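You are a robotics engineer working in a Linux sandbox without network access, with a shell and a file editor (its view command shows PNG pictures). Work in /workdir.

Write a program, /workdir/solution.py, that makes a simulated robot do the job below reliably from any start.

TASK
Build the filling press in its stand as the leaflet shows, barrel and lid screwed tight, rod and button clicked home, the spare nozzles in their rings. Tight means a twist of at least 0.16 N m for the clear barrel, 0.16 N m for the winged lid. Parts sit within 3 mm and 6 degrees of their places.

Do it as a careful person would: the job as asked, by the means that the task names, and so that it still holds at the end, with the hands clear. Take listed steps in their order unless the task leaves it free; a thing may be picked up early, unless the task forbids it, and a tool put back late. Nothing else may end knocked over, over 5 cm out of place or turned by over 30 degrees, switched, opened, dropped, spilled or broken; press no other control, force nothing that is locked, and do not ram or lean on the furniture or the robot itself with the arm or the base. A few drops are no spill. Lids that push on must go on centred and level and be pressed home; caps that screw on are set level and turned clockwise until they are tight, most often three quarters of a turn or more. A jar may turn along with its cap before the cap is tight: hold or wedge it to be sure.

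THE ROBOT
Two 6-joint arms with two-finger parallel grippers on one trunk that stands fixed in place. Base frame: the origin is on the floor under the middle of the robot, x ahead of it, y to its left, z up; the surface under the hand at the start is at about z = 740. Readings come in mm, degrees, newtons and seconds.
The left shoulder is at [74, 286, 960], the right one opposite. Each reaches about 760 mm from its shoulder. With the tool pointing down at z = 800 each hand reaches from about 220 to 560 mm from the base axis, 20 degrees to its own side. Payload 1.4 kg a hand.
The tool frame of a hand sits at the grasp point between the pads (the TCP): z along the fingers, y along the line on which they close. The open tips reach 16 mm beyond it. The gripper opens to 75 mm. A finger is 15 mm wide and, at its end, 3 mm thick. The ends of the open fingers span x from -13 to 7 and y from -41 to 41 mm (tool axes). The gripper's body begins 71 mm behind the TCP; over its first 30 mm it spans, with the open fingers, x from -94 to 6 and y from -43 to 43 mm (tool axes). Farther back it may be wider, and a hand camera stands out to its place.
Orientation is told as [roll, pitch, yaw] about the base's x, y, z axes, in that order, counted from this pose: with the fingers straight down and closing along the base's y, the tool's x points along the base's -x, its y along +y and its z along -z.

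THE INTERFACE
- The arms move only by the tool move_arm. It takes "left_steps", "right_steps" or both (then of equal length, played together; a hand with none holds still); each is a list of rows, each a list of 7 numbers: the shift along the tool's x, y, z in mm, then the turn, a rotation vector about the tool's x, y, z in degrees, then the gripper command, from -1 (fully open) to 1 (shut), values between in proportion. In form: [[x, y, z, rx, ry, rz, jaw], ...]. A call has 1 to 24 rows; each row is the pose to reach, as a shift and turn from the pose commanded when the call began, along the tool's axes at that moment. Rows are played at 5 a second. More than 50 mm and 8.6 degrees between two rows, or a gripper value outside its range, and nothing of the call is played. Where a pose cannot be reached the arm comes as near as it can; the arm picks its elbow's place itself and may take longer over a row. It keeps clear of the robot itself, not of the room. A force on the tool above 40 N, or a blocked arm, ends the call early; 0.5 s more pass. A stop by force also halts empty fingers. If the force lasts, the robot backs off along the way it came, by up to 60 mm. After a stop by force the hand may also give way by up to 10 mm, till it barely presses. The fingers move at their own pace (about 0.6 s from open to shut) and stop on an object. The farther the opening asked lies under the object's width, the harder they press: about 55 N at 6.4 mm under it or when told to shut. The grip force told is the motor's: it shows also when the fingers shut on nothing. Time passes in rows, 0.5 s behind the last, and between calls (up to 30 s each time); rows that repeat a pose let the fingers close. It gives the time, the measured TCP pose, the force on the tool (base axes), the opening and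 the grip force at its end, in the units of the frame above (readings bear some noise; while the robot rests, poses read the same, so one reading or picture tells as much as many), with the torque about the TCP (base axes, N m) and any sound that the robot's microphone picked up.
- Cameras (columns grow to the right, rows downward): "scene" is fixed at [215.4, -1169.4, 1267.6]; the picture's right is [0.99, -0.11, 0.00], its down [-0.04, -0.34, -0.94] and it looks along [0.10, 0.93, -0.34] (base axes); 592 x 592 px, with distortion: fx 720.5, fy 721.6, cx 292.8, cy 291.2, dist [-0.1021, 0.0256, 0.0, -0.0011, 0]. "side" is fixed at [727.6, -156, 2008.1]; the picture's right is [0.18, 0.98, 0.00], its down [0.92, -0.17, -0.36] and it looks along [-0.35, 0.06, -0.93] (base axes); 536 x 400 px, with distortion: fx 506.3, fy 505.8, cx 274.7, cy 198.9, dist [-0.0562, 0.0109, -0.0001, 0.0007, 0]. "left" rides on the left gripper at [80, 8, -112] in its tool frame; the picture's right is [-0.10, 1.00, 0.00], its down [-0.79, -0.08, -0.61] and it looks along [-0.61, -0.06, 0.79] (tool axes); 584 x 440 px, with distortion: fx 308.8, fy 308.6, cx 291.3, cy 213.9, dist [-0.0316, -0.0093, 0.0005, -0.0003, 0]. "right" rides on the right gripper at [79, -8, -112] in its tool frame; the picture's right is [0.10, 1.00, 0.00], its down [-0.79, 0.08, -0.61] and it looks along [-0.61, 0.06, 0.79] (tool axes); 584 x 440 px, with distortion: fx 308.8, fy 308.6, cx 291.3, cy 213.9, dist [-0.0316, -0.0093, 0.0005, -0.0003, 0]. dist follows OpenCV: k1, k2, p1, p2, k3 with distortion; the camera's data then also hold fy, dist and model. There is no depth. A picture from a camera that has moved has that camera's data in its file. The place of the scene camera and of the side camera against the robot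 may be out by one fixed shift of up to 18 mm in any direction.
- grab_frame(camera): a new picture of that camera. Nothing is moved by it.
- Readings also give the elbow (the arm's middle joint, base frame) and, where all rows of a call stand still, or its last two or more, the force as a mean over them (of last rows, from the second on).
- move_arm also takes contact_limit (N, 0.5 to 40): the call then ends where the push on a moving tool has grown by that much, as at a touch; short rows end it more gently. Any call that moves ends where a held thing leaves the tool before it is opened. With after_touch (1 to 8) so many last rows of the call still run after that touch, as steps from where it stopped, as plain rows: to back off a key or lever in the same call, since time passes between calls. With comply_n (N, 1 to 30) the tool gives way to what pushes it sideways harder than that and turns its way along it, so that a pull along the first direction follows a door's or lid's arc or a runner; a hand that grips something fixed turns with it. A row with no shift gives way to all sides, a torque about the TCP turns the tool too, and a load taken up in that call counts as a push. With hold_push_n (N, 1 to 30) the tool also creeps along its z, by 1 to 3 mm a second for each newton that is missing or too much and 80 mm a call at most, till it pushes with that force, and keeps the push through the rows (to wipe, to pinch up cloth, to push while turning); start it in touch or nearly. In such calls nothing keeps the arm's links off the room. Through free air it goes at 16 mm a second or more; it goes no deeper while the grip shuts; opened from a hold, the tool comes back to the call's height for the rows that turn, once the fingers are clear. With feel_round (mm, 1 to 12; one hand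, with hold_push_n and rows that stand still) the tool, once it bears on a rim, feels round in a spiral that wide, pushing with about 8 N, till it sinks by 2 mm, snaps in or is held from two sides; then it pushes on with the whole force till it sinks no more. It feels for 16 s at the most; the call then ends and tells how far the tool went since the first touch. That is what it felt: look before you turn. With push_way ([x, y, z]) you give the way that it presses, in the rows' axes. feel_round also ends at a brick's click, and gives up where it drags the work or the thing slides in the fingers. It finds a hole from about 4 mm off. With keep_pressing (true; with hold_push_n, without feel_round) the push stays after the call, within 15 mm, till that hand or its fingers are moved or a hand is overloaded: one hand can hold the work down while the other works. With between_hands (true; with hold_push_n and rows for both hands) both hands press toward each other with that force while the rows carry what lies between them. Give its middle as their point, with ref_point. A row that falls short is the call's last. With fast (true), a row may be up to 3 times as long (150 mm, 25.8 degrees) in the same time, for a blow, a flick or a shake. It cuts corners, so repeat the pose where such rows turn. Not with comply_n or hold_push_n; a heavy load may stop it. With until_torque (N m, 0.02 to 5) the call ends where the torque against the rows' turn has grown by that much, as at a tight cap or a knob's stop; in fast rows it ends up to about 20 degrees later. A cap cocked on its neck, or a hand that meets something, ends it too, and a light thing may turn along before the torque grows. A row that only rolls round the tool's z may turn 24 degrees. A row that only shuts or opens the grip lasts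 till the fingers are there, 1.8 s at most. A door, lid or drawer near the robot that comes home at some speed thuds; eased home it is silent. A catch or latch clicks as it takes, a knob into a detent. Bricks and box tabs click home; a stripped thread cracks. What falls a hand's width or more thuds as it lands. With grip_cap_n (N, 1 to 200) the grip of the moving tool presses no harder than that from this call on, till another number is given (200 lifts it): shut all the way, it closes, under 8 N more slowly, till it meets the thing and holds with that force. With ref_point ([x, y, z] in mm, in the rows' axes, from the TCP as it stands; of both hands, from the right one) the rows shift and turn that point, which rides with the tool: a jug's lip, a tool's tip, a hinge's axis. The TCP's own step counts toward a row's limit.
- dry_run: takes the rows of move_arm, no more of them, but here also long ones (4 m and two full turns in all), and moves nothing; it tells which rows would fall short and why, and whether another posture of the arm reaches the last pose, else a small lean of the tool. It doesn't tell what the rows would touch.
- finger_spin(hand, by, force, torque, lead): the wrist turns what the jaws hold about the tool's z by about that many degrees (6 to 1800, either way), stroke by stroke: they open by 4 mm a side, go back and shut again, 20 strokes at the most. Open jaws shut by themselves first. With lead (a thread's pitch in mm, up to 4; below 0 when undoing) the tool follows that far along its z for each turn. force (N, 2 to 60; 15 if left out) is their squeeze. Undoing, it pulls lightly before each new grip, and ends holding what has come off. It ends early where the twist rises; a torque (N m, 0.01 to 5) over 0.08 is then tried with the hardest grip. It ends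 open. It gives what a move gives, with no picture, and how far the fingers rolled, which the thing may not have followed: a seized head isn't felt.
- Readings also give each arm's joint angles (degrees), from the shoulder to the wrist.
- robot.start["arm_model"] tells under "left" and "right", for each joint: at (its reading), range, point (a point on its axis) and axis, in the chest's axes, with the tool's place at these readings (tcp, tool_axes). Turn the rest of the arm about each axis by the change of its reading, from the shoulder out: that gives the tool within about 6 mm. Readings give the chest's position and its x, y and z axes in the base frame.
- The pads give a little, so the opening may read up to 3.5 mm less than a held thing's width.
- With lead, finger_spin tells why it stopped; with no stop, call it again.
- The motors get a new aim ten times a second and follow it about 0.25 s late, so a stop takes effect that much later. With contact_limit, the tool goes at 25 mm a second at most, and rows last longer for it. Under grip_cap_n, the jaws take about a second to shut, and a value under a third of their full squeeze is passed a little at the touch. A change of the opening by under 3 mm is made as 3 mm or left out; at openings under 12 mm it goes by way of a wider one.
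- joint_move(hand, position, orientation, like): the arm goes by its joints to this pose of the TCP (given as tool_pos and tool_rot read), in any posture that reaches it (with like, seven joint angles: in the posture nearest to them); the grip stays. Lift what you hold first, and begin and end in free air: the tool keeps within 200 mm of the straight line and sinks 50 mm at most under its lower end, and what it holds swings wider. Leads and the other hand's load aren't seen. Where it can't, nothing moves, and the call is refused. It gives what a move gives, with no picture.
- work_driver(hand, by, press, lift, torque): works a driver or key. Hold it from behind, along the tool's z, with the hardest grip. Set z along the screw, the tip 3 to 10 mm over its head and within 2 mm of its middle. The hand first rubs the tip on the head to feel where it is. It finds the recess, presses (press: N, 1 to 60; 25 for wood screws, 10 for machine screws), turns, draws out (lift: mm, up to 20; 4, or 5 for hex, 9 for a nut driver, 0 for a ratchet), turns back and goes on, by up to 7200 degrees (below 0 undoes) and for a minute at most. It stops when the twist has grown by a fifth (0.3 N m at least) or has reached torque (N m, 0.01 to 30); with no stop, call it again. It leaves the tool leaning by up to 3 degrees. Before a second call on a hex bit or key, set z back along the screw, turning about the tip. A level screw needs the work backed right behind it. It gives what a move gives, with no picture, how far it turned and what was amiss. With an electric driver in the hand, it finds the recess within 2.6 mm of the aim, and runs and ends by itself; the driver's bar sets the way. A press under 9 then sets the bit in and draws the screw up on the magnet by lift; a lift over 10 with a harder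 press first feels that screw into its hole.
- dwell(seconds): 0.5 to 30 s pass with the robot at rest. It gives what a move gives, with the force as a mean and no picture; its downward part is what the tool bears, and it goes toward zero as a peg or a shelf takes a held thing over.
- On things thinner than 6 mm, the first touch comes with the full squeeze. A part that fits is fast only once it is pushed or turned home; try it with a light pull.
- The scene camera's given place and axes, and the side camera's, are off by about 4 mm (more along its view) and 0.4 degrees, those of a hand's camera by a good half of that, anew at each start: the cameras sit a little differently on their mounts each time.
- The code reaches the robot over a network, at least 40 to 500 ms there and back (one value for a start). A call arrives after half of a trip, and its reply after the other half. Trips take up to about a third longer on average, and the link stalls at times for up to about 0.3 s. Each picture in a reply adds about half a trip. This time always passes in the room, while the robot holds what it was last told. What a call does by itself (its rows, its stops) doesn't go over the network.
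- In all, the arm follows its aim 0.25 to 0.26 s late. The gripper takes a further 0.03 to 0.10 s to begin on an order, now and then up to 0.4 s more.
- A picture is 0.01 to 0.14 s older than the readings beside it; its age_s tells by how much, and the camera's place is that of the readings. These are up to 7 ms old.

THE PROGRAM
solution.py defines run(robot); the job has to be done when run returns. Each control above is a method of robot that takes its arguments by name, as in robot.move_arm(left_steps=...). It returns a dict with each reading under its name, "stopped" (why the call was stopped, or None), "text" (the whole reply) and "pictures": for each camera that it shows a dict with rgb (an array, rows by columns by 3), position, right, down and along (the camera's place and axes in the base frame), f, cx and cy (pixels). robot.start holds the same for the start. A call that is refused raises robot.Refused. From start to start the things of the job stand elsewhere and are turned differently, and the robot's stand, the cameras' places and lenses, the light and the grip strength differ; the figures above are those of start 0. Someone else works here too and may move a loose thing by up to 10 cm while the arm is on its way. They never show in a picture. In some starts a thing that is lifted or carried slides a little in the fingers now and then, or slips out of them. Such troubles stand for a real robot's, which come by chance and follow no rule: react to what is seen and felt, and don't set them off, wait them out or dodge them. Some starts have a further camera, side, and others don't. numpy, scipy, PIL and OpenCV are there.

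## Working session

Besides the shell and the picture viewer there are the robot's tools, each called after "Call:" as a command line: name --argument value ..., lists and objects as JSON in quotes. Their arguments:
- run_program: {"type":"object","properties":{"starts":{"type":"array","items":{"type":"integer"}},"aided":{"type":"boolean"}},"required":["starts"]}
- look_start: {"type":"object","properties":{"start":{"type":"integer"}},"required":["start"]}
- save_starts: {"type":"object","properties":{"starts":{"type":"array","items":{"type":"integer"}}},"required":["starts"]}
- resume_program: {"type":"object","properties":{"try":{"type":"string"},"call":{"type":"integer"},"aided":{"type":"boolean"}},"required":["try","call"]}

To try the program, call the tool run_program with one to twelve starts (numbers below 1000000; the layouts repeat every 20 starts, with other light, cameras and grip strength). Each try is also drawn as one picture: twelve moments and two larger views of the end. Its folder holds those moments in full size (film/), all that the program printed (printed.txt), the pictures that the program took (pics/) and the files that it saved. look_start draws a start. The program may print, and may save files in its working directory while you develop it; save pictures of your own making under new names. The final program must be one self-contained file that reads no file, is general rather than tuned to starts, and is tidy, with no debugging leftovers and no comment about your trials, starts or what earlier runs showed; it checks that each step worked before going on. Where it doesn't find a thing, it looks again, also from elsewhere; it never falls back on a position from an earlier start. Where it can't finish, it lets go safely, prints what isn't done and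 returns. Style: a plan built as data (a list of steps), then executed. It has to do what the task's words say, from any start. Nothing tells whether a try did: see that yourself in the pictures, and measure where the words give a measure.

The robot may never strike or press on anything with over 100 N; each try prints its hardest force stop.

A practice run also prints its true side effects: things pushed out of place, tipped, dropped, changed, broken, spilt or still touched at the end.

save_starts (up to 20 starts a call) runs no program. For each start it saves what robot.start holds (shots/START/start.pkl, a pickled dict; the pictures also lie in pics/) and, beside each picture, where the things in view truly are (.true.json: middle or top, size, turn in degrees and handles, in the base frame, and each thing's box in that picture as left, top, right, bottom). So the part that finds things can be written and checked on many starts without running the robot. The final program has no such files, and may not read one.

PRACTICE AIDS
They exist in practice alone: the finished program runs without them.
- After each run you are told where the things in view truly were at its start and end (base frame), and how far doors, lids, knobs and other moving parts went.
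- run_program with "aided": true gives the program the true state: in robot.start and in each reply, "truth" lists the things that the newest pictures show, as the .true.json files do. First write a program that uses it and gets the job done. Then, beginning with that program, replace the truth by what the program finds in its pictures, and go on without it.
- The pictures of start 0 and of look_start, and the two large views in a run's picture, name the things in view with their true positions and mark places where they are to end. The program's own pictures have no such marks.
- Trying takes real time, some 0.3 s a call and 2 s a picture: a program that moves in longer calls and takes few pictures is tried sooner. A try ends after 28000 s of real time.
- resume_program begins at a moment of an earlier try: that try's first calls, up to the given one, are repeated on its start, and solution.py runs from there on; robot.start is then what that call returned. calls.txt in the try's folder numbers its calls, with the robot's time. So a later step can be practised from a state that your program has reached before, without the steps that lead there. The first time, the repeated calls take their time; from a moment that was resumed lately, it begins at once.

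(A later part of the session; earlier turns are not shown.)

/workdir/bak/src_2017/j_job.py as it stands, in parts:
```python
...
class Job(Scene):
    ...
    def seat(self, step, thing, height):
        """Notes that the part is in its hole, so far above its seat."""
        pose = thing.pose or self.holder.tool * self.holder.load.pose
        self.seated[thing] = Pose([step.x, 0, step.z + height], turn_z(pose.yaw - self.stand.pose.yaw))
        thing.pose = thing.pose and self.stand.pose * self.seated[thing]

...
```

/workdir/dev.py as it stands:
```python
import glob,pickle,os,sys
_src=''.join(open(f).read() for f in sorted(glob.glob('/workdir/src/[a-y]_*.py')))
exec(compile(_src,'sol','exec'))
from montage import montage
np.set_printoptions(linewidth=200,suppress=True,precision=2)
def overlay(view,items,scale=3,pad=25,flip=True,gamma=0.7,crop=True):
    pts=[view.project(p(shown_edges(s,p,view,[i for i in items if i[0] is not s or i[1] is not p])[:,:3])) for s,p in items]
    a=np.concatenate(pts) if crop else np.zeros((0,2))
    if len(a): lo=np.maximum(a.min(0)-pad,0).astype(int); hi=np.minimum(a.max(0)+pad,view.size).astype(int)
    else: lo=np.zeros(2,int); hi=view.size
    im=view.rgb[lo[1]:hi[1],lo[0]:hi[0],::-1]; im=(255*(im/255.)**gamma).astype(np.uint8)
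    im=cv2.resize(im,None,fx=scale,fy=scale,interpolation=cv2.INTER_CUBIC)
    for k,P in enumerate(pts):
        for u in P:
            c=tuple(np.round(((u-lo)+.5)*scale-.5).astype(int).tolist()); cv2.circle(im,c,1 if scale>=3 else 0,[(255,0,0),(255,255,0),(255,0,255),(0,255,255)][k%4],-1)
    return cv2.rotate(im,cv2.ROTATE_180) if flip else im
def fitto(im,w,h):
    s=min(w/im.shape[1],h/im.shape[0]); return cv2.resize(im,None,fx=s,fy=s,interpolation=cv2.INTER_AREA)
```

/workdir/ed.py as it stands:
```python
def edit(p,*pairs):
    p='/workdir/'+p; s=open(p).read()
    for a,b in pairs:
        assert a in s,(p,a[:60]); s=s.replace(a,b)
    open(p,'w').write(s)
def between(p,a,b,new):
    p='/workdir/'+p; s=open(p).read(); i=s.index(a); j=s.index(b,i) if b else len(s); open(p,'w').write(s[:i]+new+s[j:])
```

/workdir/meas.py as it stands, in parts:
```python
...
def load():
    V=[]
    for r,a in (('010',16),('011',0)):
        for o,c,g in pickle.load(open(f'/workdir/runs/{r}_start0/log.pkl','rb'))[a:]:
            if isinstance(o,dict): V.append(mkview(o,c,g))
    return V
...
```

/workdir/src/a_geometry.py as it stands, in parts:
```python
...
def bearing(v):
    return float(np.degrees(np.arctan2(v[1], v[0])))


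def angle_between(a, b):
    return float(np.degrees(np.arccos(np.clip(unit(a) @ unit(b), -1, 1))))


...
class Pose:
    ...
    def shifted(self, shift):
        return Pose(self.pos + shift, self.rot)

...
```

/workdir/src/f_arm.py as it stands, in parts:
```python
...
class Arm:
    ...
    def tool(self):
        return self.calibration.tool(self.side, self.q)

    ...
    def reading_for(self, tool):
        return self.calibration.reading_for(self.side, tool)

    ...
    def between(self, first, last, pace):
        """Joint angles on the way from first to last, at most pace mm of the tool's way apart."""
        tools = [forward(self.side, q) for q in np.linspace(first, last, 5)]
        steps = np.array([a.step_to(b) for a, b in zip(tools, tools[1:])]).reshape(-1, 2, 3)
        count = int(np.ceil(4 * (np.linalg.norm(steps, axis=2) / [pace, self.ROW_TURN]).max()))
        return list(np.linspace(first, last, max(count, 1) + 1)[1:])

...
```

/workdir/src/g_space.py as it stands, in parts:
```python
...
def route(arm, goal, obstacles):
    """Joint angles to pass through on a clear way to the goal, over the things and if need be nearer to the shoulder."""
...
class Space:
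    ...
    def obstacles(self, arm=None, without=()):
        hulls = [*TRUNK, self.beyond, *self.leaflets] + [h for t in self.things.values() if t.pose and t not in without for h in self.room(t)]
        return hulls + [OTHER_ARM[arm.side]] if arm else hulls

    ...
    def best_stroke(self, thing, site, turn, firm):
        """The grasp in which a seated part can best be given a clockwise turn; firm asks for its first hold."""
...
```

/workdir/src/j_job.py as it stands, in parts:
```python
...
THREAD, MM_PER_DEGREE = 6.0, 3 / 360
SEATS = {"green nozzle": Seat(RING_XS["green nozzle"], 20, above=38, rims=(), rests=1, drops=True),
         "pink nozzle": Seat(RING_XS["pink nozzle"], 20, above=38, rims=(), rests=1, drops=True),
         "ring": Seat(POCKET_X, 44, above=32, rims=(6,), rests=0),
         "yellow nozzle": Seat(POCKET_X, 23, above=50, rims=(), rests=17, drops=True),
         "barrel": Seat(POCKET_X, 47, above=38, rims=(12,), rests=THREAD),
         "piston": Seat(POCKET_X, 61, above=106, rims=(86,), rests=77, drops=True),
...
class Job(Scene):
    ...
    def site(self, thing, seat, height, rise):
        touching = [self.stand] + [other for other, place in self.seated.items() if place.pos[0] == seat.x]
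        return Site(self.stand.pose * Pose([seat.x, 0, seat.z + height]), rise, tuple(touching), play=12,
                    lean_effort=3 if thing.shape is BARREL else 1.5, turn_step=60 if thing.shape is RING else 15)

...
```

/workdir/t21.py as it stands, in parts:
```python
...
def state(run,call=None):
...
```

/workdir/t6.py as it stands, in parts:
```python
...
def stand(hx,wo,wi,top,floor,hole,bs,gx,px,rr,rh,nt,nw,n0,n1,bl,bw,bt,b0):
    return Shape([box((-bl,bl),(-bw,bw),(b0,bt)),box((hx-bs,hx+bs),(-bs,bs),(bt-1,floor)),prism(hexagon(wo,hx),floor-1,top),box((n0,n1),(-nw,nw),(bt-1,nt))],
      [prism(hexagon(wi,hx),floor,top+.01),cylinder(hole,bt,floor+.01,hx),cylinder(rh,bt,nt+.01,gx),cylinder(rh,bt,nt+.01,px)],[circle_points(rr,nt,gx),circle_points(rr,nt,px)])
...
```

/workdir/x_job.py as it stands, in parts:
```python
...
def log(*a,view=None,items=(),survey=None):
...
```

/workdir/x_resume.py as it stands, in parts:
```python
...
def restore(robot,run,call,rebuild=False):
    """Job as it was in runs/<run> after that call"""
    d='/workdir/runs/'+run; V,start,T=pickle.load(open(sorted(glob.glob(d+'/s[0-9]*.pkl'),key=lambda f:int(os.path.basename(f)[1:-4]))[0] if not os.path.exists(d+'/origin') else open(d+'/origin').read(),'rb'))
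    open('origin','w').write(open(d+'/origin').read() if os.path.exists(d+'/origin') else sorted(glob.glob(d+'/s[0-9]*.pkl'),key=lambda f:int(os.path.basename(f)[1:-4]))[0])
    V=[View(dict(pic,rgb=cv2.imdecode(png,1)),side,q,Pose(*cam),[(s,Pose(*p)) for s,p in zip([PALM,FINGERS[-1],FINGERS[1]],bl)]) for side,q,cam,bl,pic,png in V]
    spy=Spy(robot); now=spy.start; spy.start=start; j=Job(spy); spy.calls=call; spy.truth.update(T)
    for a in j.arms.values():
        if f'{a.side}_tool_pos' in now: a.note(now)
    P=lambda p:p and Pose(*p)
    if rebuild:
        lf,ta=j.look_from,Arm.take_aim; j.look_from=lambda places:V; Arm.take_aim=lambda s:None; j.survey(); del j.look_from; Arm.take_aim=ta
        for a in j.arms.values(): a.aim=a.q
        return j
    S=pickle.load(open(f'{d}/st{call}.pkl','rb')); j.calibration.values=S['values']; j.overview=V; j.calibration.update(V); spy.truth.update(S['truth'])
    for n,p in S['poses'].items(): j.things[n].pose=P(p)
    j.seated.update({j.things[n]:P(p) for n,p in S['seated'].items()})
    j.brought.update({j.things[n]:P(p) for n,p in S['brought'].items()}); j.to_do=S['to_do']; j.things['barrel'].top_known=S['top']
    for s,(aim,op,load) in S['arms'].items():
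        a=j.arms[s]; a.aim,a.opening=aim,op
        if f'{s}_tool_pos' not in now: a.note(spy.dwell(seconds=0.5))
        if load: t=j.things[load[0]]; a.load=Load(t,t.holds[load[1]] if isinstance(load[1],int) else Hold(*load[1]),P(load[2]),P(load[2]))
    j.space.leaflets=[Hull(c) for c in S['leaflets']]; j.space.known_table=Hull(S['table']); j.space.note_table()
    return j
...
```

```bash
cd /workdir && cat lg.sh && grep -n "TROUBLE\|=====\|off \[" runs/044_start44/log.txt runs/044_start4/log.txt | cut -c1-220
```

```text
#!/bin/bash
# lg.sh run from to
awk -v a=$2 -v b=$3 '$1+0>=a && $1+0<=b' runs/$1/log.txt | sed -e 's/array//g' -e 's/  */ /g' -e 's/\[ /[/g' -e 's/ \]/]/g' -e 's/\.0\([],]\)/\1/g' | cut -c1-${4:-150}
runs/044_start44/log.txt:13:75 ===== set_in green nozzle
runs/044_start44/log.txt:24:101 ===== set_in pink nozzle
runs/044_start44/log.txt:35:128 ===== set_in ring
runs/044_start44/log.txt:66:227 ===== set_in yellow nozzle
runs/044_start44/log.txt:77:253 ===== screw_tight barrel
runs/044_start44/log.txt:124:391   off [-1.31 -1.88 -4.93  0.18  0.23 -0.15] [ 0.4   0.6  -0.33] [-0.26  0.03  0.07  0.12 -0.28 -0.25]
runs/044_start44/log.txt:125:391 TROUBLE the fingers did not get round the barrel
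runs/044_start44/log.txt:140:430 TROUBLE the left arm did not get there: stopped in row 2 (left hand): the force on the tool passed its limit at 40 N (the readings are from after the stop); the commanded pose is now the 
runs/044_start44/log.txt:164:502 ===== try_thread lid
runs/044_start44/log.txt:186:548 ===== set_in piston
runs/044_start44/log.txt:205:591 ===== click_home rod
runs/044_start44/log.txt:232:657 ===== screw_tight lid
runs/044_start44/log.txt:281:787   off [ 1.25 -1.27 10.96 -0.84 -1.73 -0.55] [-0.83 -0.25 -3.09] [-0.11  2.81 -3.43  3.36  0.48  0.91]
runs/044_start44/log.txt:282:787 TROUBLE the fingers did not get round the lid
runs/044_start44/log.txt:307:854 ===== click_home button
runs/044_start4/log.txt:13:75 ===== set_in green nozzle
runs/044_start4/log.txt:24:101 ===== set_in pink nozzle
runs/044_start4/log.txt:35:124 ===== set_in ring
runs/044_start4/log.txt:59:216 ===== set_in yellow nozzle
runs/044_start4/log.txt:70:242 ===== screw_tight barrel
runs/044_start4/log.txt:115:382   off [ 7.99 -4.37 19.8  -1.1  -3.15  0.35] [ 0.82  0.33 -3.17] [-0.28  1.23  1.59  1.46 -0.92  0.13]
runs/044_start4/log.txt:116:382 TROUBLE the fingers did not get round the barrel
runs/044_start4/log.txt:146:484 ===== try_thread lid
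runs/044_start4/log.txt:179:552 ===== set_in piston
runs/044_start4/log.txt:197:590 ===== click_home rod
runs/044_start4/log.txt:220:631 ===== screw_tight lid
runs/044_start4/log.txt:287:802 ===== click_home button
```

View /workdir/runs/044_start44/film.png

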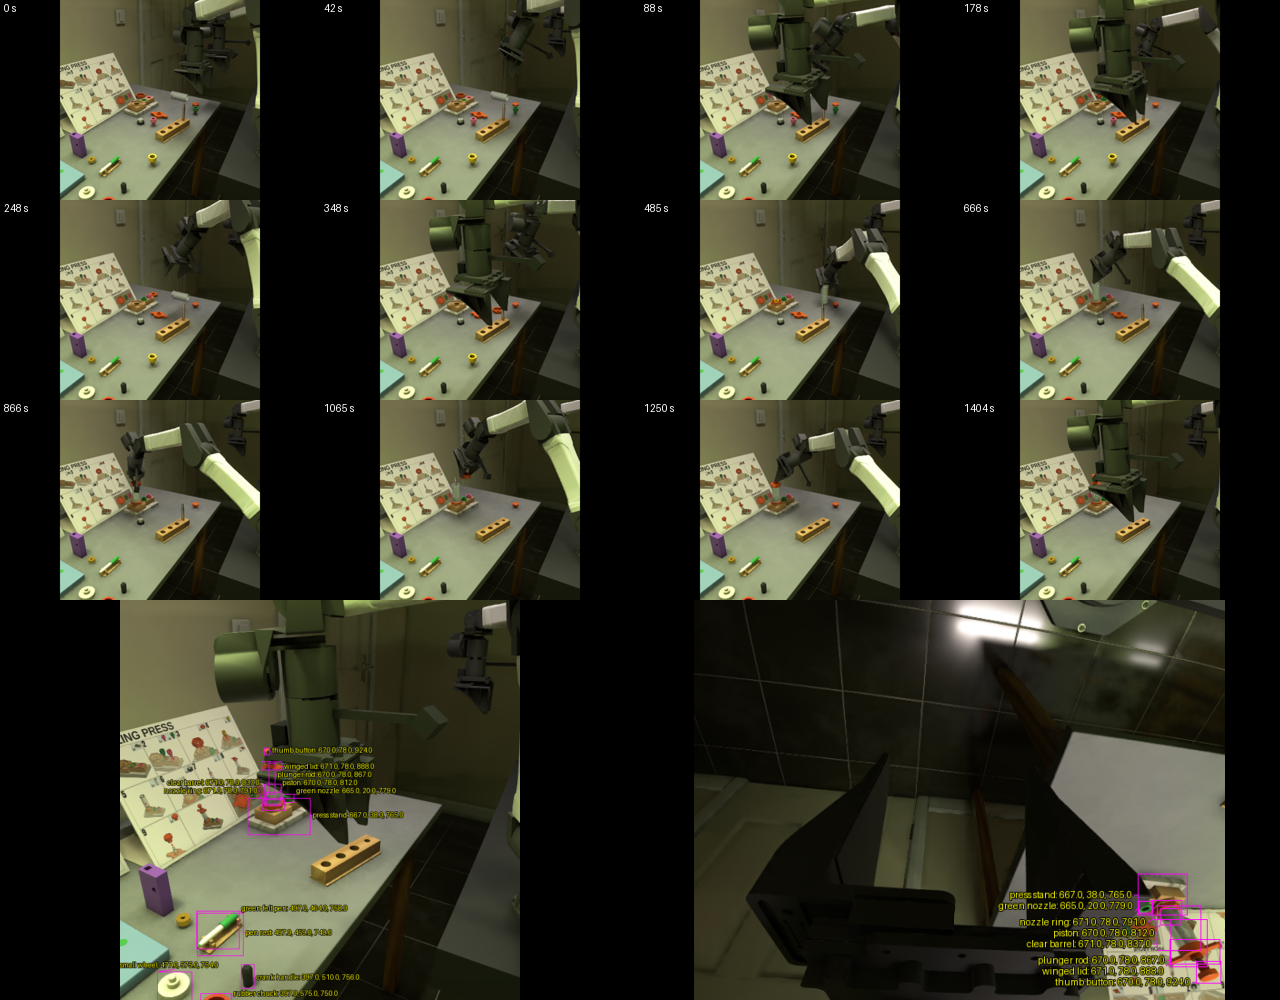

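```bash
cd /workdir && ./lg.sh 044_start44 330 505 230; echo; ./lg.sh 044_start44 750 800 230; echo;  ./lg.sh 044_start4 340 400 230
```

```text
334 grip [-1.36 0.01 -3.58] [-2.29 -2.35 -0.67] 39.7
336 turned 85 left 510 [0.18 0.41]
339 stroke left 60 70
346 glance 10 80
346 measure stand 0.85 623 [0.9 -0.34 2.23 0.06 0.05 -0.22]
346 refined 0.75 244 [0.14 -0.24 0.19]
353 grip [-1.65 0.14 -1.9] [-1.79 -0.18 -1.06] 39.7
356 turned 100 left 410 [0.13 0.24 0.23]
359 stroke left 52 70
366 glance 0 80
366 measure stand 0.86 675 [-0.49 0.88 2.41 -0.07 0.03 0.24]
366 refined 0.78 246 [0.4 -1.79 -0.18]
372 grip [-0.22 -0.9 -1.14] [-2.52 -2.53 -0.82] 40.0
374 turned 80 left 330 [0.25 0.21]
377 stroke left 60 70
384 glance 0 120
384 measure stand 0.84 762 [1.35 0.45 2.29 -0.02 0.07 0.62]
384 refined 0.68 244 [0.8 -1.53 0.16]
391 off [-1.31 -1.88 -4.93 0.18 0.23 -0.15] [0.4 0.6 -0.33] [-0.26 0.03 0.07 0.12 -0.28 -0.25]
391 TROUBLE the fingers did not get round the barrel
395 stroke left 52 70
402 glance 0 80
402 measure stand 0.87 707 [-1.17 -0.97 2.1 -0.09 0.04 -0.43]
402 refined 0.78 244 [-0.13 1.42 0.45]
407 grip [-1.38 0.43 1.29] [-1.11 -0.09 0.58] 39.7
409 turned 75 left 255 [0.24 0.27]
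412 stroke left 52 70
419 glance 0 80
419 measure stand 0.89 779 [-0.09 0.41 2.15 -0.06 0.06 0.17]
419 refined 0.74 246 [0.15 -0.66 0.01]
424 grip [0.12 -0.44 -0.23] [-0.16 -0.92 -0.91] 40.3
426 turned 80 left 175 [0.11 0.17]
429 stroke left 60 70
430 >> stopped in row 2 (left hand): the force on the tool passed its limit at 40 N (the readings are from after the stop); the commanded pose is now the measured one
430 TROUBLE the left arm did not get there: stopped in row 2 (left hand): the force on the tool passed its limit at 40 N (the readings are from after the stop); the commanded pose is now the measured one
434 stroke left 60 70
441 glance 10 80
441 measure stand 0.56 733 [1.31 -0.36 1.09 -0.13 -0.1 1.06]
441 refined 0.68 237 [-0.98 1.59 -0.96]
445 grip [-0.26 -0.23 0.14] [-0.74 0.87 0.17] 40.6
448 turned 100 left 75 [0.14 0.17 0.33]
451 stroke left 52 70
458 glance 0 80
458 measure stand 0.88 820 [-1.2 0.2 2.53 -0.08 0.05 -1.15]
458 refined 0.76 250 [-0.08 -0.34 -0.44]
462 grip [0.01 0.62 0.5] [-0.28 0.81 -0.94] 40.0
476 turned 80 left -5 [0.06 0.09 0.21 0.14 0.22 0.17 0.15 0.16 0.22 0.2 0.24 0.2 0.25 0.35]
479 stroke left 52 70
486 glance 0 80
486 measure stand 0.88 806 [-0.27 -0.05 2.61 -0.08 0.06 0.06]
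486 refined 0.73 244 [-0.07 -0.74 -0.59]
492 grip [0.38 -1.17 1.03] [1.1 -0.69 1.09] 40.3
493 turned 6 left -11 [0.51]
502 glance 0 80
502 measure stand 0.92 489 [-0.24 -0.26 2.27 -0.08 0.01 0.4]
502 refined 0.0 0 [0. 0. 0.]
502 check barrel 0.77 239 [0.43 -0.55 -0.26 -0.32 -0.24 7.24]
502 truth ([670, 78, 837], [787, 887], 146, 0)
502 ===== try_thread lid
502 take lid left tilt 52 16.5 False [528.33 72.56 740.] to goal
505 measure lid 0.82 338 [1.19 -2.69 -0.42 -0.1 0.16 0.19]

752 stroke left 70 3.5
755 measure lid 0.91 281 [-0.5 -0.56 1.97 -0.21 -0.13 0.74]
759 glance 10 160
759 measure stand 0.88 960 [-3.05 0.38 3.23 -0.02 0.13 -0.57]
759 refined 0.81 318 [0.65 -1.67 -1.24]
765 grip [0.34 0.13 -1.48] [-0.51 0.85 -2.83] 47.3
768 turned 110 left 164 [0.15 0.19 0.17]
771 stroke left 60 16.5
775 measure lid 0.88 293 [3.26 -0.84 1.93 -0.1 0.27 0.19]
779 glance 10 160
779 measure stand 0.94 966 [-0.78 -0.07 3.1 -0.04 0.14 -0.19]
779 refined 0.68 373 [0.9 -2.16 -0.18]
787 off [1.25 -1.27 10.96 -0.84 -1.73 -0.55] [-0.83 -0.25 -3.09] [-0.11 2.81 -3.43 3.36 0.48 0.91]
787 TROUBLE the fingers did not get round the lid
791 stroke left 60 16.5
794 measure lid 0.93 317 [4.59 0.33 1.86 -0.07 0.26 0.29]
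798 glance 10 120
798 measure stand 0.93 874 [-0.21 -0.36 3.38 -0.02 0.17 -0.44]
798 refined 0.66 412 [0.44 -1.26 -0.32]

343 grip [-1.31 -0.74 -2.42] [-0.37 -0.48 -2.75] 40.2
345 turned 85 left 420 [0.2 0.2]
348 stroke left 60 70
355 glance 10 80
355 measure stand 0.85 605 [-0.78 -1.41 2.66 0.07 0.06 -0.94]
355 refined 0.7 236 [-0.59 0.44 -1.1]
361 grip [-0.61 -0.37 -0.5] [-1.06 -2.24 -0.8] 40.0
364 turned 100 left 320 [0.26 0.31 0.34]
367 stroke left 52 70
374 glance 0 80
374 measure stand 0.87 754 [-1.15 2.09 1.89 -0.06 0.08 0.61]
374 refined 0.77 252 [0.87 -2.08 0.61]
382 off [7.99 -4.37 19.8 -1.1 -3.15 0.35] [0.82 0.33 -3.17] [-0.28 1.23 1.59 1.46 -0.92 0.13]
382 TROUBLE the fingers did not get round the barrel
386 stroke left 52 70
393 glance 0 120
393 measure stand 0.88 874 [1.52 0.43 1.08 0.04 0.08 0.38]
393 refined 0.74 234 [0.04 -0.52 -0.19]
398 grip [-0.99 -0.54 -0.23] [-1.05 0.04 -1.1] 40.0
400 turned 80 left 240 [0.14 0.23]
```

```bash
cd /workdir && sed -n 424,436p runs/044_start44/calls.txt | cut -c1-400; cat > t34.py <<'E'
from t21 import *
for c in (426,429,430,434):
    S=pickle.load(open(f'runs/044_start44/st{c}.pkl','rb')); j=state('044_start44',c); a=j.arms['left']
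    print(c,S['arms']['left'][0],a.tool.pos,angle_between(a.tool.axis,-Z),bearing(a.tool.axis))
j=state('044_start44',429); a=j.arms['left']; t=j.things['barrel']; t.pose=j.stand.pose*j.seated[t]
a.width=a.opening
site = replace(j.site(t, SEATS[t.name], 0, 40), pose=t.pose)
g=j.space.best_stroke(t,site,220,False); print(g.tool.pos,angle_between(g.tool.axis,-Z),g.hold)
R=route(a,a.reading_for(g.tool.shifted(Z*g.rise)),j.space.obstacles(a)); print(a.q); print(np.array(R))
for q in [a.q,*R]: print(j.calibration.tool('left',q).pos)
print([h.corners.min(0).round().tolist()+h.corners.max(0).round().tolist() for h in j.space.leaflets])
E
python3 t34.py
```

```text
424 699.3 s move_arm
425 702.2 s move_arm
426 704.6 s move_arm
427 705.4 s move_arm
428 706.6 s move_arm
429 708.8 s move_arm
430 709.9 s move_arm
431 710.9 s move_arm
432 712.1 s move_arm
433 713.1 s move_arm
434 714.0 s joint_move
435 719.0 s move_arm
436 720.0 s dwell
426 [ 12.72  66.11  40.58  34.24  52.97 -37.47] [639.88  93.15 846.69] 48.703337155903924 -65.46751666333138
429 [ 12.67  66.68  26.09  43.35  52.16 -37.17] [652.38  88.61 914.98] 52.16629638482478 -63.11725412037
430 [ 12.36  67.36  27.58  44.39  51.92 -37.46] [645.34  93.11 896.88] 50.34055902955143 -65.0633298198202
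434 [ 12.46  65.92  27.4   44.05  52.   -37.42] [648.02  91.67 913.59] 51.48372868828726 -63.8238459780856
[646.    78.72 869.02] 59.999999999999986 Hold(width=40.8, fingertips=70, spins=(0, 15, 30, 45, 60, 75, 90, 105, 120, 135, 150, 165, 180, 195, 210, 225, 240, 255, 270, 285, 300, 315, 330, 345), effort=0.0, from_below=False, rise=0.0, play=20.0, loose=False)
[ 12.67  66.68  26.09  43.35  52.16 -37.17]
[[ 12.67  60.68  26.09  43.35  52.16 -37.17]
 [ 30.43  53.41  45.99  26.2  136.27  37.56]
 [ 30.43  59.41  45.99  26.2  136.27  37.56]]
[652.38  88.61 914.98]
[653.65  88.33 978.52]
[647.71  77.74 971.98]
[646.    78.72 909.02]
[[672.0, -44.0, 680.0, 1158.0, 415.0, 1038.0]]
```

```bash
cd /workdir && python3 - <<'E'
from ed import *
edit('src/j_job.py',
('''rise, tuple(touching), play=12,
''','''rise, tuple(touching), play=20 if seat.rests == THREAD else 12,
'''))
edit('src/f_arm.py',
('''        """Joint angles on the way from first to last, at most pace mm of the tool's way apart."""
''','''        """Joint angles on the way from first to last, at most pace mm of the tool's way apart; less with the elbow nearly straight."""
        pace = min(pace, max(min(first[2], last[2]) - 10, 12))
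'''))
E
ls shots/0 shots/0/pics; python3 - <<'E'
import json,glob
for f in glob.glob('/workdir/shots/0/pics/*.true.json')[:1]:
    print(open(f).read()[:1500])
E
```

```text
shots/0:
pics
start.pkl

shots/0/pics:
000_left.json
000_left.png
000_left.true.json
000_right.json
000_right.png
000_right.true.json
000_scene.json
000_scene.png
000_scene.true.json
000_side.json
000_side.png
000_side.true.json
{"time_s": 0.0, "things": [{"name": "press stand", "centre": [446.0, -48.0, 765.0], "size": [180.0, 90.0, 50.0], "yaw": 84.0, "tilt": 0, "foot_top_z": [740.0, 790.0], "box": [259, 250, 333, 292]}, {"name": "nozzle ring", "centre": [353.0, -226.0, 747.0], "size": [50.0, 58.0, 15.0], "yaw": -128.0, "tilt": 0, "foot_top_z": [740.0, 755.0], "box": [212, 242, 231, 258]}, {"name": "pink nozzle", "centre": [250.0, 192.0, 759.0], "size": [27.0, 27.0, 38.0], "yaw": -4.0, "tilt": 0, "foot_top_z": [740.0, 778.0], "box": [364, 176, 376, 188]}, {"name": "yellow nozzle", "centre": [358.0, 189.0, 759.0], "size": [27.0, 27.0, 38.0], "yaw": 24.0, "tilt": 0, "foot_top_z": [740.0, 778.0], "box": [374, 214, 385, 226]}, {"name": "green nozzle", "centre": [426.0, 105.0, 759.0], "size": [27.0, 27.0, 38.0], "yaw": -93.0, "tilt": 0, "foot_top_z": [740.0, 778.0], "box": [348, 245, 359, 257]}, {"name": "piston", "centre": [510.0, -185.0, 751.0], "size": [34.0, 34.0, 23.0], "yaw": -85.0, "tilt": 0, "foot_top_z": [740.0, 763.0], "box": [240, 298, 253, 313]}, {"name": "clear barrel", "centre": [517.0, -280.0, 760.0], "size": [41.0, 41.0, 100.0], "yaw": -174.0, "tilt": 90, "foot_top_z": [740.0, 781.0], "box": [195, 293, 221, 337]}, {"name": "plunger rod", "centre": [227.0, -50.0, 798.0], "size": [12.0, 12.0, 108.0], "yaw": -103.0, "tilt": 0, "foot_top_z": [744.0, 852.0], "box": [277, 175, 282, 191]}, {"name":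 "winged lid", "centre": [230.0, -279.0, 751.0], "size": [92.0, 49.0, 23.0], "yaw": 124.0, "tilt": 
```

```bash
cd /workdir && ls runs | tr '\n' ' '; ls runs/044_start21/pics | head -40; python3 - <<'E'
import json,glob
for k in range(20):
    for f in sorted(glob.glob(f'/workdir/shots/{k}/pics/*.true.json')):
        for t in json.load(open(f))['things']:
            if t['name']=='leaflet': print(k,f.split('_')[-1],t['centre'],t['size'],t['yaw'],t['tilt'],t['box'])
E
```

```text
002_start4 003_start0 004_start0 005_start0 006_start0 006_start19 007_start0 008_start0 009_start0 010_start0 011_start0 012_start0 012_start1 012_start2 012_start3 012_start4 012_start5 012_start6 012_start7 012_start8 012_start9 013_start3 014_start3 015_start0 016_start0 017_start0 018_start0 019_start0 020_start1 020_start5 021_start0 021_start1 021_start3 021_start5 022_start5 023_start5 024_start5 025_start5 026_start0 027_start5 028_start0 029_start0 029_start3 029_start5 029_start6 030_start0 031_start0 032_start0 033_start0 033_start3 033_start5 033_start6 034_start1 034_start10 034_start11 034_start2 034_start4 034_start7 034_start8 034_start9 035_start11 035_start12 035_start13 035_start14 035_start15 035_start16 035_start17 035_start18 035_start19 035_start7 035_start9 036_start12 037_start12 037_start13 037_start14 037_start15 037_start17 037_start19 037_start4 037_start9 038_start15 039_start15 040_start15 040_start2 040_start22 040_start24 040_start29 040_start33 040_start34 040_start4 041_start33 042_start24 043_start2 044_start2 044_start20 044_start21 044_start23 044_start33 044_start4 044_start42 044_start44 000_left.json
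000_left.png
000_right.json
000_right.png
000_scene.json
000_scene.png
000_side.json
000_side.png
006_left.json
006_left.png
009_left.json
009_left.png
013_left.json
013_left.png
017_left.json
017_left.png
021_left.json
021_left.png
024_left.json
024_left.png
028_left.json
028_left.png
031_left.json
031_left.png
035_left.json
035_left.png
039_left.json
039_left.png
043_left.json
043_left.png
047_left.json
047_left.png
052_right.json
052_right.png
055_right.json
055_right.png
059_right.json
059_right.png
063_right.json
063_right.png
0 left.true.json [689.0, 11.0, 873.0] [420.0, 193.0, 265.0] -76.0 0 [211, 237, 493, 454]
0 right.true.json [689.0, 11.0, 873.0] [420.0, 193.0, 265.0] -76.0 0 [246, 257, 568, 455]
0 scene.true.json [689.0, 11.0, 873.0] [420.0, 193.0, 265.0] -76.0 0 [379, 164, 598, 386]
0 side.true.json [689.0, 11.0, 873.0] [420.0, 193.0, 265.0] -76.0 0 [243, 293, 465, 405]
16 left.true.json [698.0, -56.0, 873.0] [420.0, 193.0, 265.0] -83.0 0 [98, 260, 343, 455]
16 right.true.json [698.0, -56.0, 873.0] [420.0, 193.0, 265.0] -83.0 0 [216, 256, 536, 455]
16 scene.true.json [698.0, -56.0, 873.0] [420.0, 193.0, 265.0] -83.0 0 [348, 157, 603, 390]
16 side.true.json [698.0, -56.0, 873.0] [420.0, 193.0, 265.0] -83.0 0 [180, 275, 401, 407]
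17 left.true.json [693.0, -42.0, 873.0] [420.0, 193.0, 265.0] -86.0 0 [126, 261, 384, 454]
17 right.true.json [693.0, -42.0, 873.0] [420.0, 193.0, 265.0] -86.0 0 [204, 254, 496, 455]
17 scene.true.json [693.0, -42.0, 873.0] [420.0, 193.0, 265.0] -86.0 0 [389, 170, 599, 460]
17 side.true.json [693.0, -42.0, 873.0] [420.0, 193.0, 265.0] -86.0 0 [281, -9, 514, 188]
19 left.true.json [690.0, -45.0, 873.0] [420.0, 193.0, 265.0] -74.0 0 [97, 229, 363, 455]
19 right.true.json [690.0, -45.0, 873.0] [420.0, 193.0, 265.0] -74.0 0 [196, 280, 519, 454]
19 scene.true.json [690.0, -45.0, 873.0] [420.0, 193.0, 265.0] -74.0 0 [323, 120, 602, 401]
19 side.true.json [690.0, -45.0, 873.0] [420.0, 193.0, 265.0] -74.0 0 [239, 246, 443, 405]
```

```bash
cd /workdir && cat > t35.py <<'E'
from surv import *
import re
best={}
for d in sorted(glob.glob('runs/0[34]*_start*')):
    if glob.glob(d+'/origin') or not os.path.exists(d+'/s75.pkl') and not glob.glob(d+'/s7[0-9].pkl'): continue
    best[int(d.split('start')[1])%20]=d
print(sorted(best))
ims=[]
for k in sorted(best):
    d=best[k]; V,start,T=pickle.load(open(sorted(glob.glob(d+'/s[0-9]*.pkl'),key=lambda f:int(os.path.basename(f)[1:-4]))[0],'rb'))
    sc=[]
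    for v in V:
        im=cv2.imdecode(v[-1],1); g=im.astype(float); s=g.min(2)
        e=cv2.Canny(im,60,120)>0
        sc.append((e&(cv2.blur(s,(15,15))>0.55*np.percentile(s,99))).sum())
    im=cv2.imdecode(V[int(np.argmax(sc))][-1],1)[::-1,::-1,::-1].copy()
    cv2.putText(im,str(k),(5,430),0,1,(0,0,255),2); ims.append(im)
for n in range(0,20,4):
    cv2.imwrite(f'v/leaf{n}.png',np.vstack([np.hstack(ims[n:n+2]),np.hstack(ims[n+2:n+4])]))
E
python3 t35.py
```

```text
[0, 1, 2, 3, 4, 5, 6, 7, 8, 9, 10, 11, 12, 13, 14, 15, 16, 17, 18, 19]
```

View /workdir/v/leaf0.png

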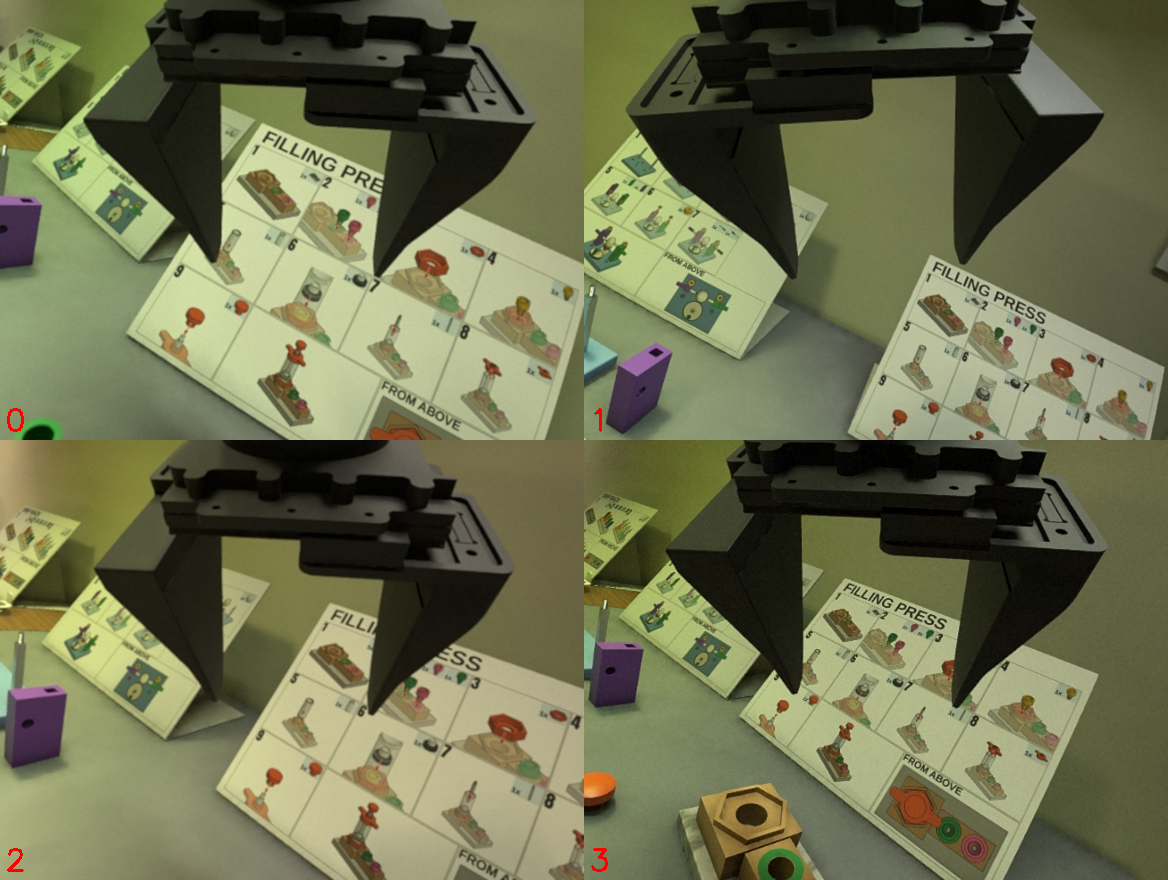

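```bash
cd /workdir && python3 - <<'E'
import cv2,numpy as np
a=[cv2.imread(f'v/leaf{n}.png') for n in (4,8,12,16)]
cv2.imwrite('v/leafA.png',cv2.resize(np.vstack([np.hstack(a[:2]),np.hstack(a[2:])]),None,fx=0.75,fy=0.75,interpolation=cv2.INTER_AREA))
E
```

```text
(no output)
```

View /workdir/v/leafA.png

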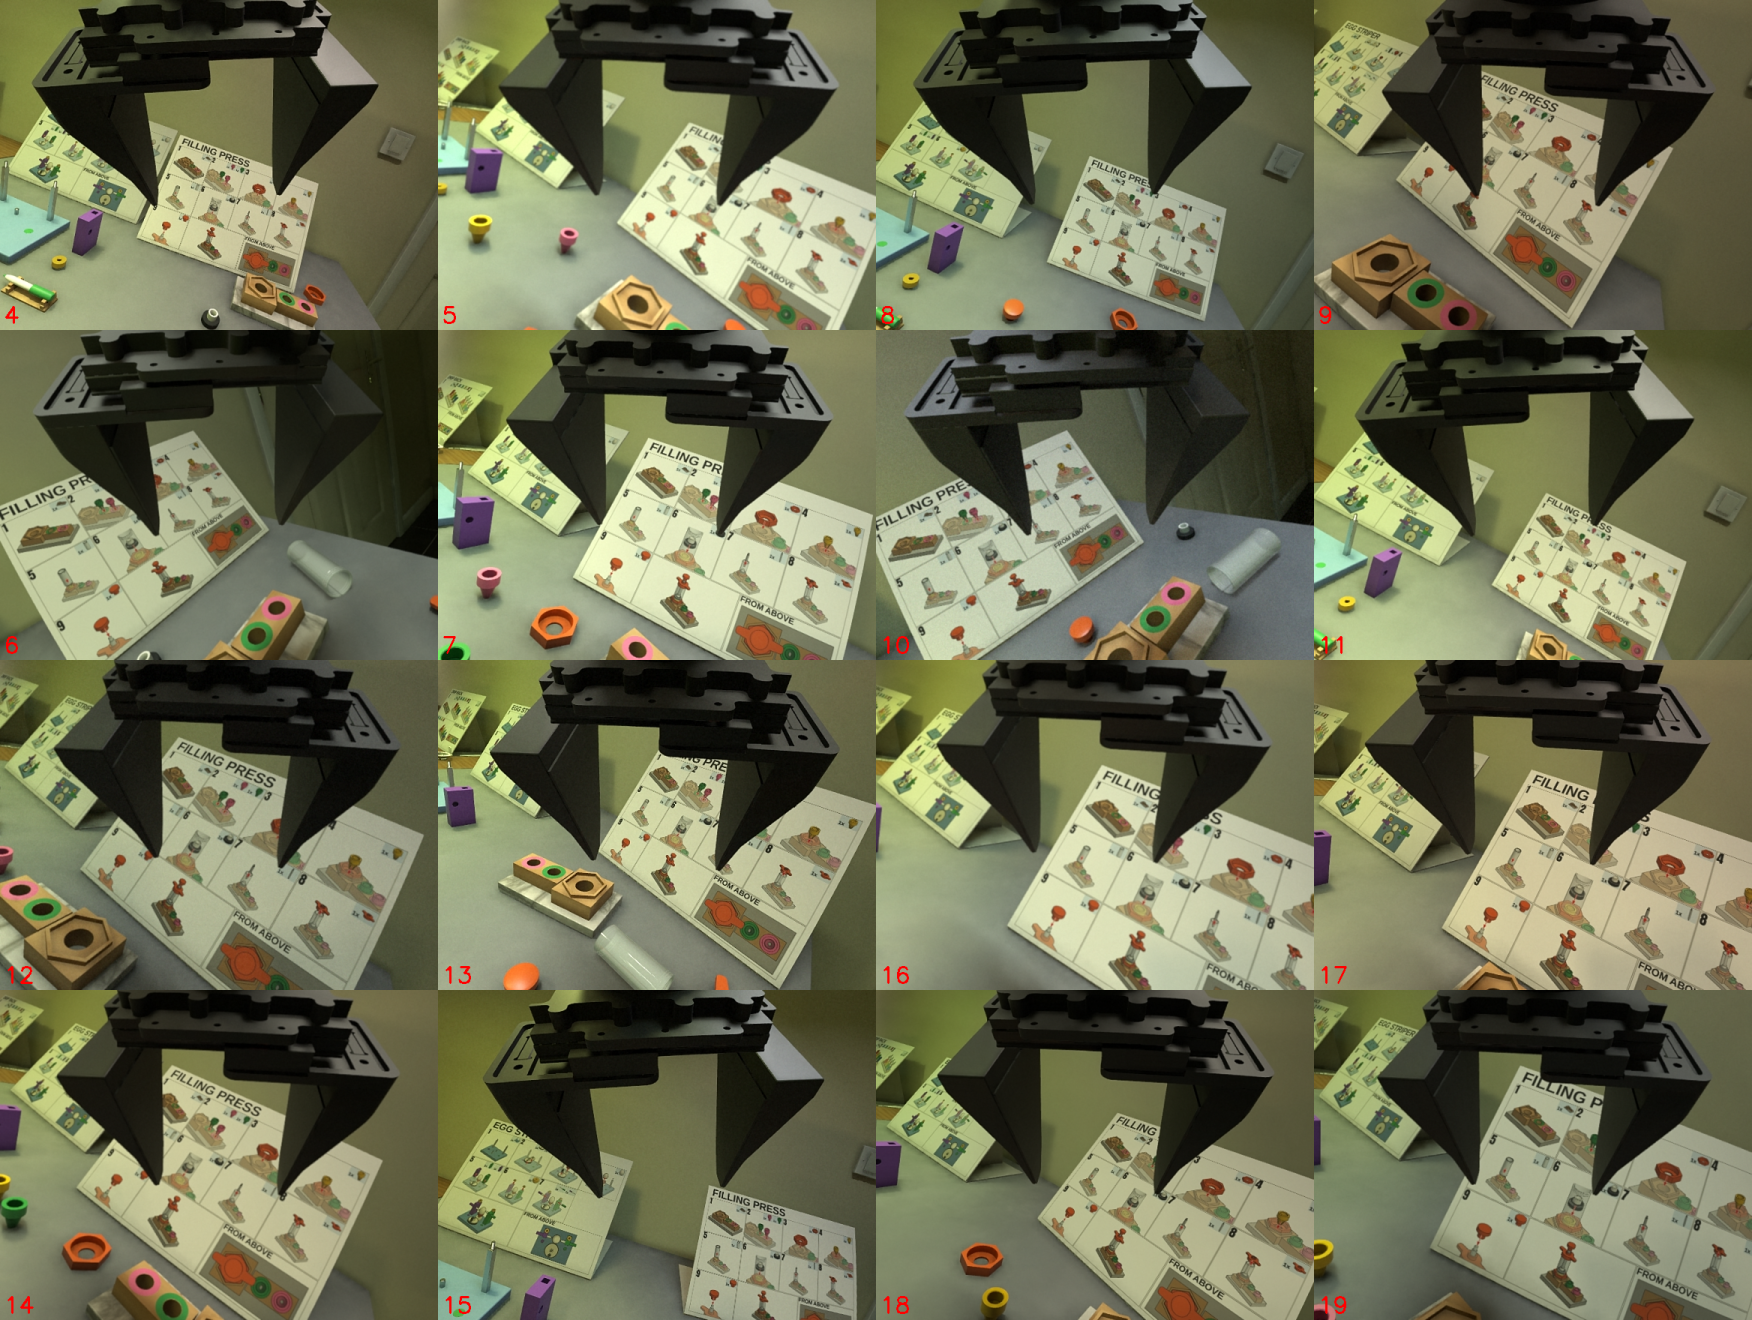

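```bash
cd /workdir && python3 - <<'E'
import glob,re,pickle,os
for d in sorted(glob.glob('runs/04[04]_start*')+glob.glob('runs/037_start*')+glob.glob('runs/035_start*')):
    L=open(d+'/log.txt').read()
    if 'screw_tight lid' not in L or 'click_home button' not in L: continue
    s=L[L.index('screw_tight lid'):L.index('click_home button')]
    y0=[float(m) for m in re.findall(r' down at.*yaw (\S+)',s)]
    t=re.findall(r'truth \(\[.*?\], \[.*?\], (\S+),',s)
    call=max(int(os.path.basename(f)[2:-4]) for f in glob.glob(d+'/st*.pkl')); T=pickle.load(open(f'{d}/st{call}.pkl','rb'))['truth']
    tu=re.findall(r'turned (\d+) left (\S+) (\[.*?\])',s,re.S)
    rel=(T['lid']['yaw']-T['stand']['yaw']-y0[-1]+90)%180-90
    print(d[5:],y0[-1],'final-initial %.0f'%rel,'left',tu[-1][1],re.sub(r'\s+',' ',tu[-1][2])[-60:])
E
```

```text
035_start11 44.7 final-initial -7 left -14 42 0.36 0.25 0.29 0.4 0.29 0.4 0.4 0.37 0.48 0.34 0.46 0.6 ]
035_start16 -74.9 final-initial -3 left -11 [0.16 0.12 0.23 0.24 0.32 0.4 0.37 0.36 0.52]
035_start18 -75.0 final-initial -1 left -8  0.1 0.21 0.16 0.24 0.26 0.33 0.31 0.36 0.41 0.42 0.38 0.51]
035_start7 -29.8 final-initial -0 left -15  0.19 0.15 0.14 0.08 0.22 0.33 0.29 0.38 0.4 0.46 0.49 0.89]
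037_start12 44.9 final-initial 0 left -11  0.14 0.15 0.18 0.15 0.24 0.25 0.35 0.37 0.4 0.45 0.41 0.79]
037_start13 14.9 final-initial -4 left -11 [0.23 0.42 0.32 0.33 0.36 0.44 0.47 0.74]
037_start14 -75.1 final-initial 1 left -11  0.15 0.18 0.14 0.12 0.24 0.26 0.34 0.34 0.45 0.37 0.5 0.77]
037_start17 30.1 final-initial 8 left 1 3 0.24 0.23 0.31 0.28 0.22 0.35 0.24 0.19 0.3 0.4 0.34 0.54]
037_start19 -29.9 final-initial -2 left -9 [0.13 0.07 0.14 0.17 0.15 0.23 0.33 0.43 0.43 0.41 0.74]
037_start9 30.1 final-initial -1 left -10 0.08 0.15 0.15 0.18 0.18 0.29 0.35 0.35 0.41 0.42 0.42 0.79]
040_start15 29.9 final-initial 10 left 7 0.32 0.16 0.27 0.27 0.19 0.28 0.22 0.24 0.27 0.48 0.49 0.62]
040_start22 -89.9 final-initial -3 left -11 13 0.13 0.1 0.13 0.11 0.17 0.3 0.31 0.4 0.46 0.45 0.44 0.67]
040_start29 29.9 final-initial 0 left -10  0.11 0.16 0.12 0.18 0.18 0.26 0.3 0.33 0.37 0.36 0.47 0.81]
040_start33 14.8 final-initial 59 left 232 [0.17 0.23 0.81]
040_start34 -75.0 final-initial -2 left -11  -0.02 0.05 0.08 -0. 0.03 0.09 0.2 0.27 0.38 0.32 0.41 0.71]
044_start2 -89.8 final-initial -21 left -29 0.13 0.14 0.19 0.08 0.19 0.25 0.31 0.39 0.37 0.42 0.47 0.76]
044_start20 -74.9 final-initial -4 left -13 .12 0.15 0.1 0.1 0.07 0.2 0.23 0.31 0.36 0.41 0.4 0.41 0.73]
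044_start21 -14.9 final-initial -2 left -9 2 0.11 0.11 0.12 0.15 0.16 0.2 0.34 0.3 0.31 0.36 0.41 0.65]
044_start23 74.9 final-initial -4 left -9 0.12 0.13 0.11 0.18 0.24 0.26 0.25 0.38 0.35 0.39 0.46 0.51]
044_start33 -45.1 final-initial 16 left 10 [0.32 0.2 0.25 0.24 0.24 0.23 0.25 0.24 0.27 0.35 0.26 0.5 ]
044_start4 44.8 final-initial 5 left -1  0.22 0.22 0.25 0.17 0.25 0.2 0.27 0.36 0.38 0.39 0.49 0.53]
044_start42 -89.8 final-initial -2 left -11 0.09 0.09 0.18 0.06 0.11 0.23 0.38 0.39 0.42 0.42 0.39 0.68]
044_start44 44.8 final-initial 12 left 4 0.24 0.26 0.15 0.17 0.27 0.31 0.24 0.28 0.39 0.43 0.39 0.52]
```

```bash
cd /workdir && for r in 044_start33 044_start2; do grep -n "turned\|stroke\|=====\|truth" runs/$r/log.txt | cut -d: -f2- | sed -e 's/  */ /g' | cut -c1-170 | sed -n '9,200p'; echo; done
```

```text
178 ===== screw_tight barrel
218 turned 40 left 680 [0.1]
221 stroke right 45 70
231 turned 100 left 580 [0.18 0.19 0.19]
234 stroke right 45 70
244 turned 95 left 485 [0.05 0.16 0.24]
247 stroke right 52 70
258 turned 110 left 375 [0.14 0.24 0.2 ]
261 stroke right 45 70
272 turned 100 left 275 [0.12 0.18 0.21]
275 stroke right 52 70
287 turned 110 left 165 [0.09 0.21 0.31]
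290 stroke right 45 70
303 turned 100 left 65 [0.18 0.25 0.3 0.14]
306 stroke right 52 70
329 turned 75 left -10 [0.18 0.08 0.05 0.12 0.13 0.11 0.08 0.15 0.22 0.27 0.48 0.33 0.35 0.51]
338 truth ([575.0, -15.0, 837.0], [787.0, 887.0], -160.0, 0)
338 ===== try_thread lid
381 truth ([498.0, -201.0, 785.0], [774.0, 797.0], 37.0, 0)
381 ===== set_in piston
410 truth ([575.0, -15.0, 812.0], [801.0, 824.0], -2.0, 0)
410 ===== click_home rod
450 truth ([574.0, -16.0, 867.0], [813.0, 921.0], -114.0, 0)
450 ===== screw_tight lid
489 turned 30 left 690 [0.13]
492 stroke right 45 3.5
500 turned 80 left 610 [0.13 0.18]
503 stroke right 60 16.5
513 turned 115 left 495 [0.17 0.17 0.47]
516 stroke left 52 3.5
532 turned 100 left 395 [0.24 0.19 0.29]
535 stroke right 52 3.5
549 turned 110 left 286 [0.14 0.21 0.31]
552 stroke right 52 16.5
565 turned 105 left 181 [0.11 0.25 0.22]
568 stroke right 52 3.5
582 turned 105 left 76 [0.2 0.09 0.12]
585 stroke left 60 3.5
609 turned 67 left 10 [0.32 0.2 0.25 0.24 0.24 0.23 0.25 0.24 0.27 0.35 0.26 0.5 ]
618 truth ([575.0, -15.0, 888.0], [877.0, 900.0], 76.0, 0)
618 ===== click_home button
655 truth ([575.0, -15.0, 924.0], [911.0, 936.0], -151.0, 0)

232 truth ([476.0, -75.0, 782.0], [763.0, 801.0], -15.0, 0)
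232 ===== screw_tight barrel
279 turned 85 left 635 [0.14 0.1 ]
282 stroke right 15 70
296 turned 170 left 465 [0.08 0.11 0.1 0.13]
299 stroke right 15 70
312 turned 165 left 300 [0.09 0.09 0.14 0.12]
315 stroke right 15 70
328 turned 165 left 135 [0.11 0.12 0.16 0.11]
331 stroke right 15 70
359 turned 149 left -14 [0.12 0.1 0.13 0.09 0.1 0.13 0.15 0.16 0.09 0.13 0.16 0.21 0.33 0.38 0.4 0.44 0.46 0.49 0.69]
364 truth ([477.0, -75.0, 837.0], [787.0, 887.0], 27.0, 0)
364 ===== try_thread lid
411 truth ([343.0, -130.0, 784.0], [771.0, 796.0], -175.0, 1)
411 ===== set_in piston
444 truth ([477.0, -76.0, 812.0], [801.0, 824.0], -83.0, 0)
444 ===== click_home rod
481 truth ([477.0, -76.0, 867.0], [813.0, 921.0], -130.0, 0)
481 ===== screw_tight lid
513 turned 70 left 650 [0.07 0.11]
516 stroke right 22 3.5
529 turned 145 left 505 [0.1 0.12 0.17 0.16]
532 stroke right 30 16.5
544 turned 145 left 359 [0.05 0.1 0.11 0.14]
547 stroke right 30 16.5
562 turned 140 left 219 [0.03 0.12 0.04 0.11]
565 stroke right 22 3.5
577 turned 120 left 100 [0.09 0.17 0.09]
580 stroke right 22 3.5
609 turned 129 left -29 [0.11 0.13 0.11 0.08 0.17 0.11 0.11 0.15 0.13 0.14 0.19 0.08 0.19 0.25 0.31 0.39 0.37 0.42 0.47 0.76]
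614 truth ([477.0, -75.0, 888.0], [876.0, 899.0], 159.0, 0)
614 ===== click_home button
653 truth ([477.0, -75.0, 924.0], [911.0, 936.0], 175.0, 0)
```

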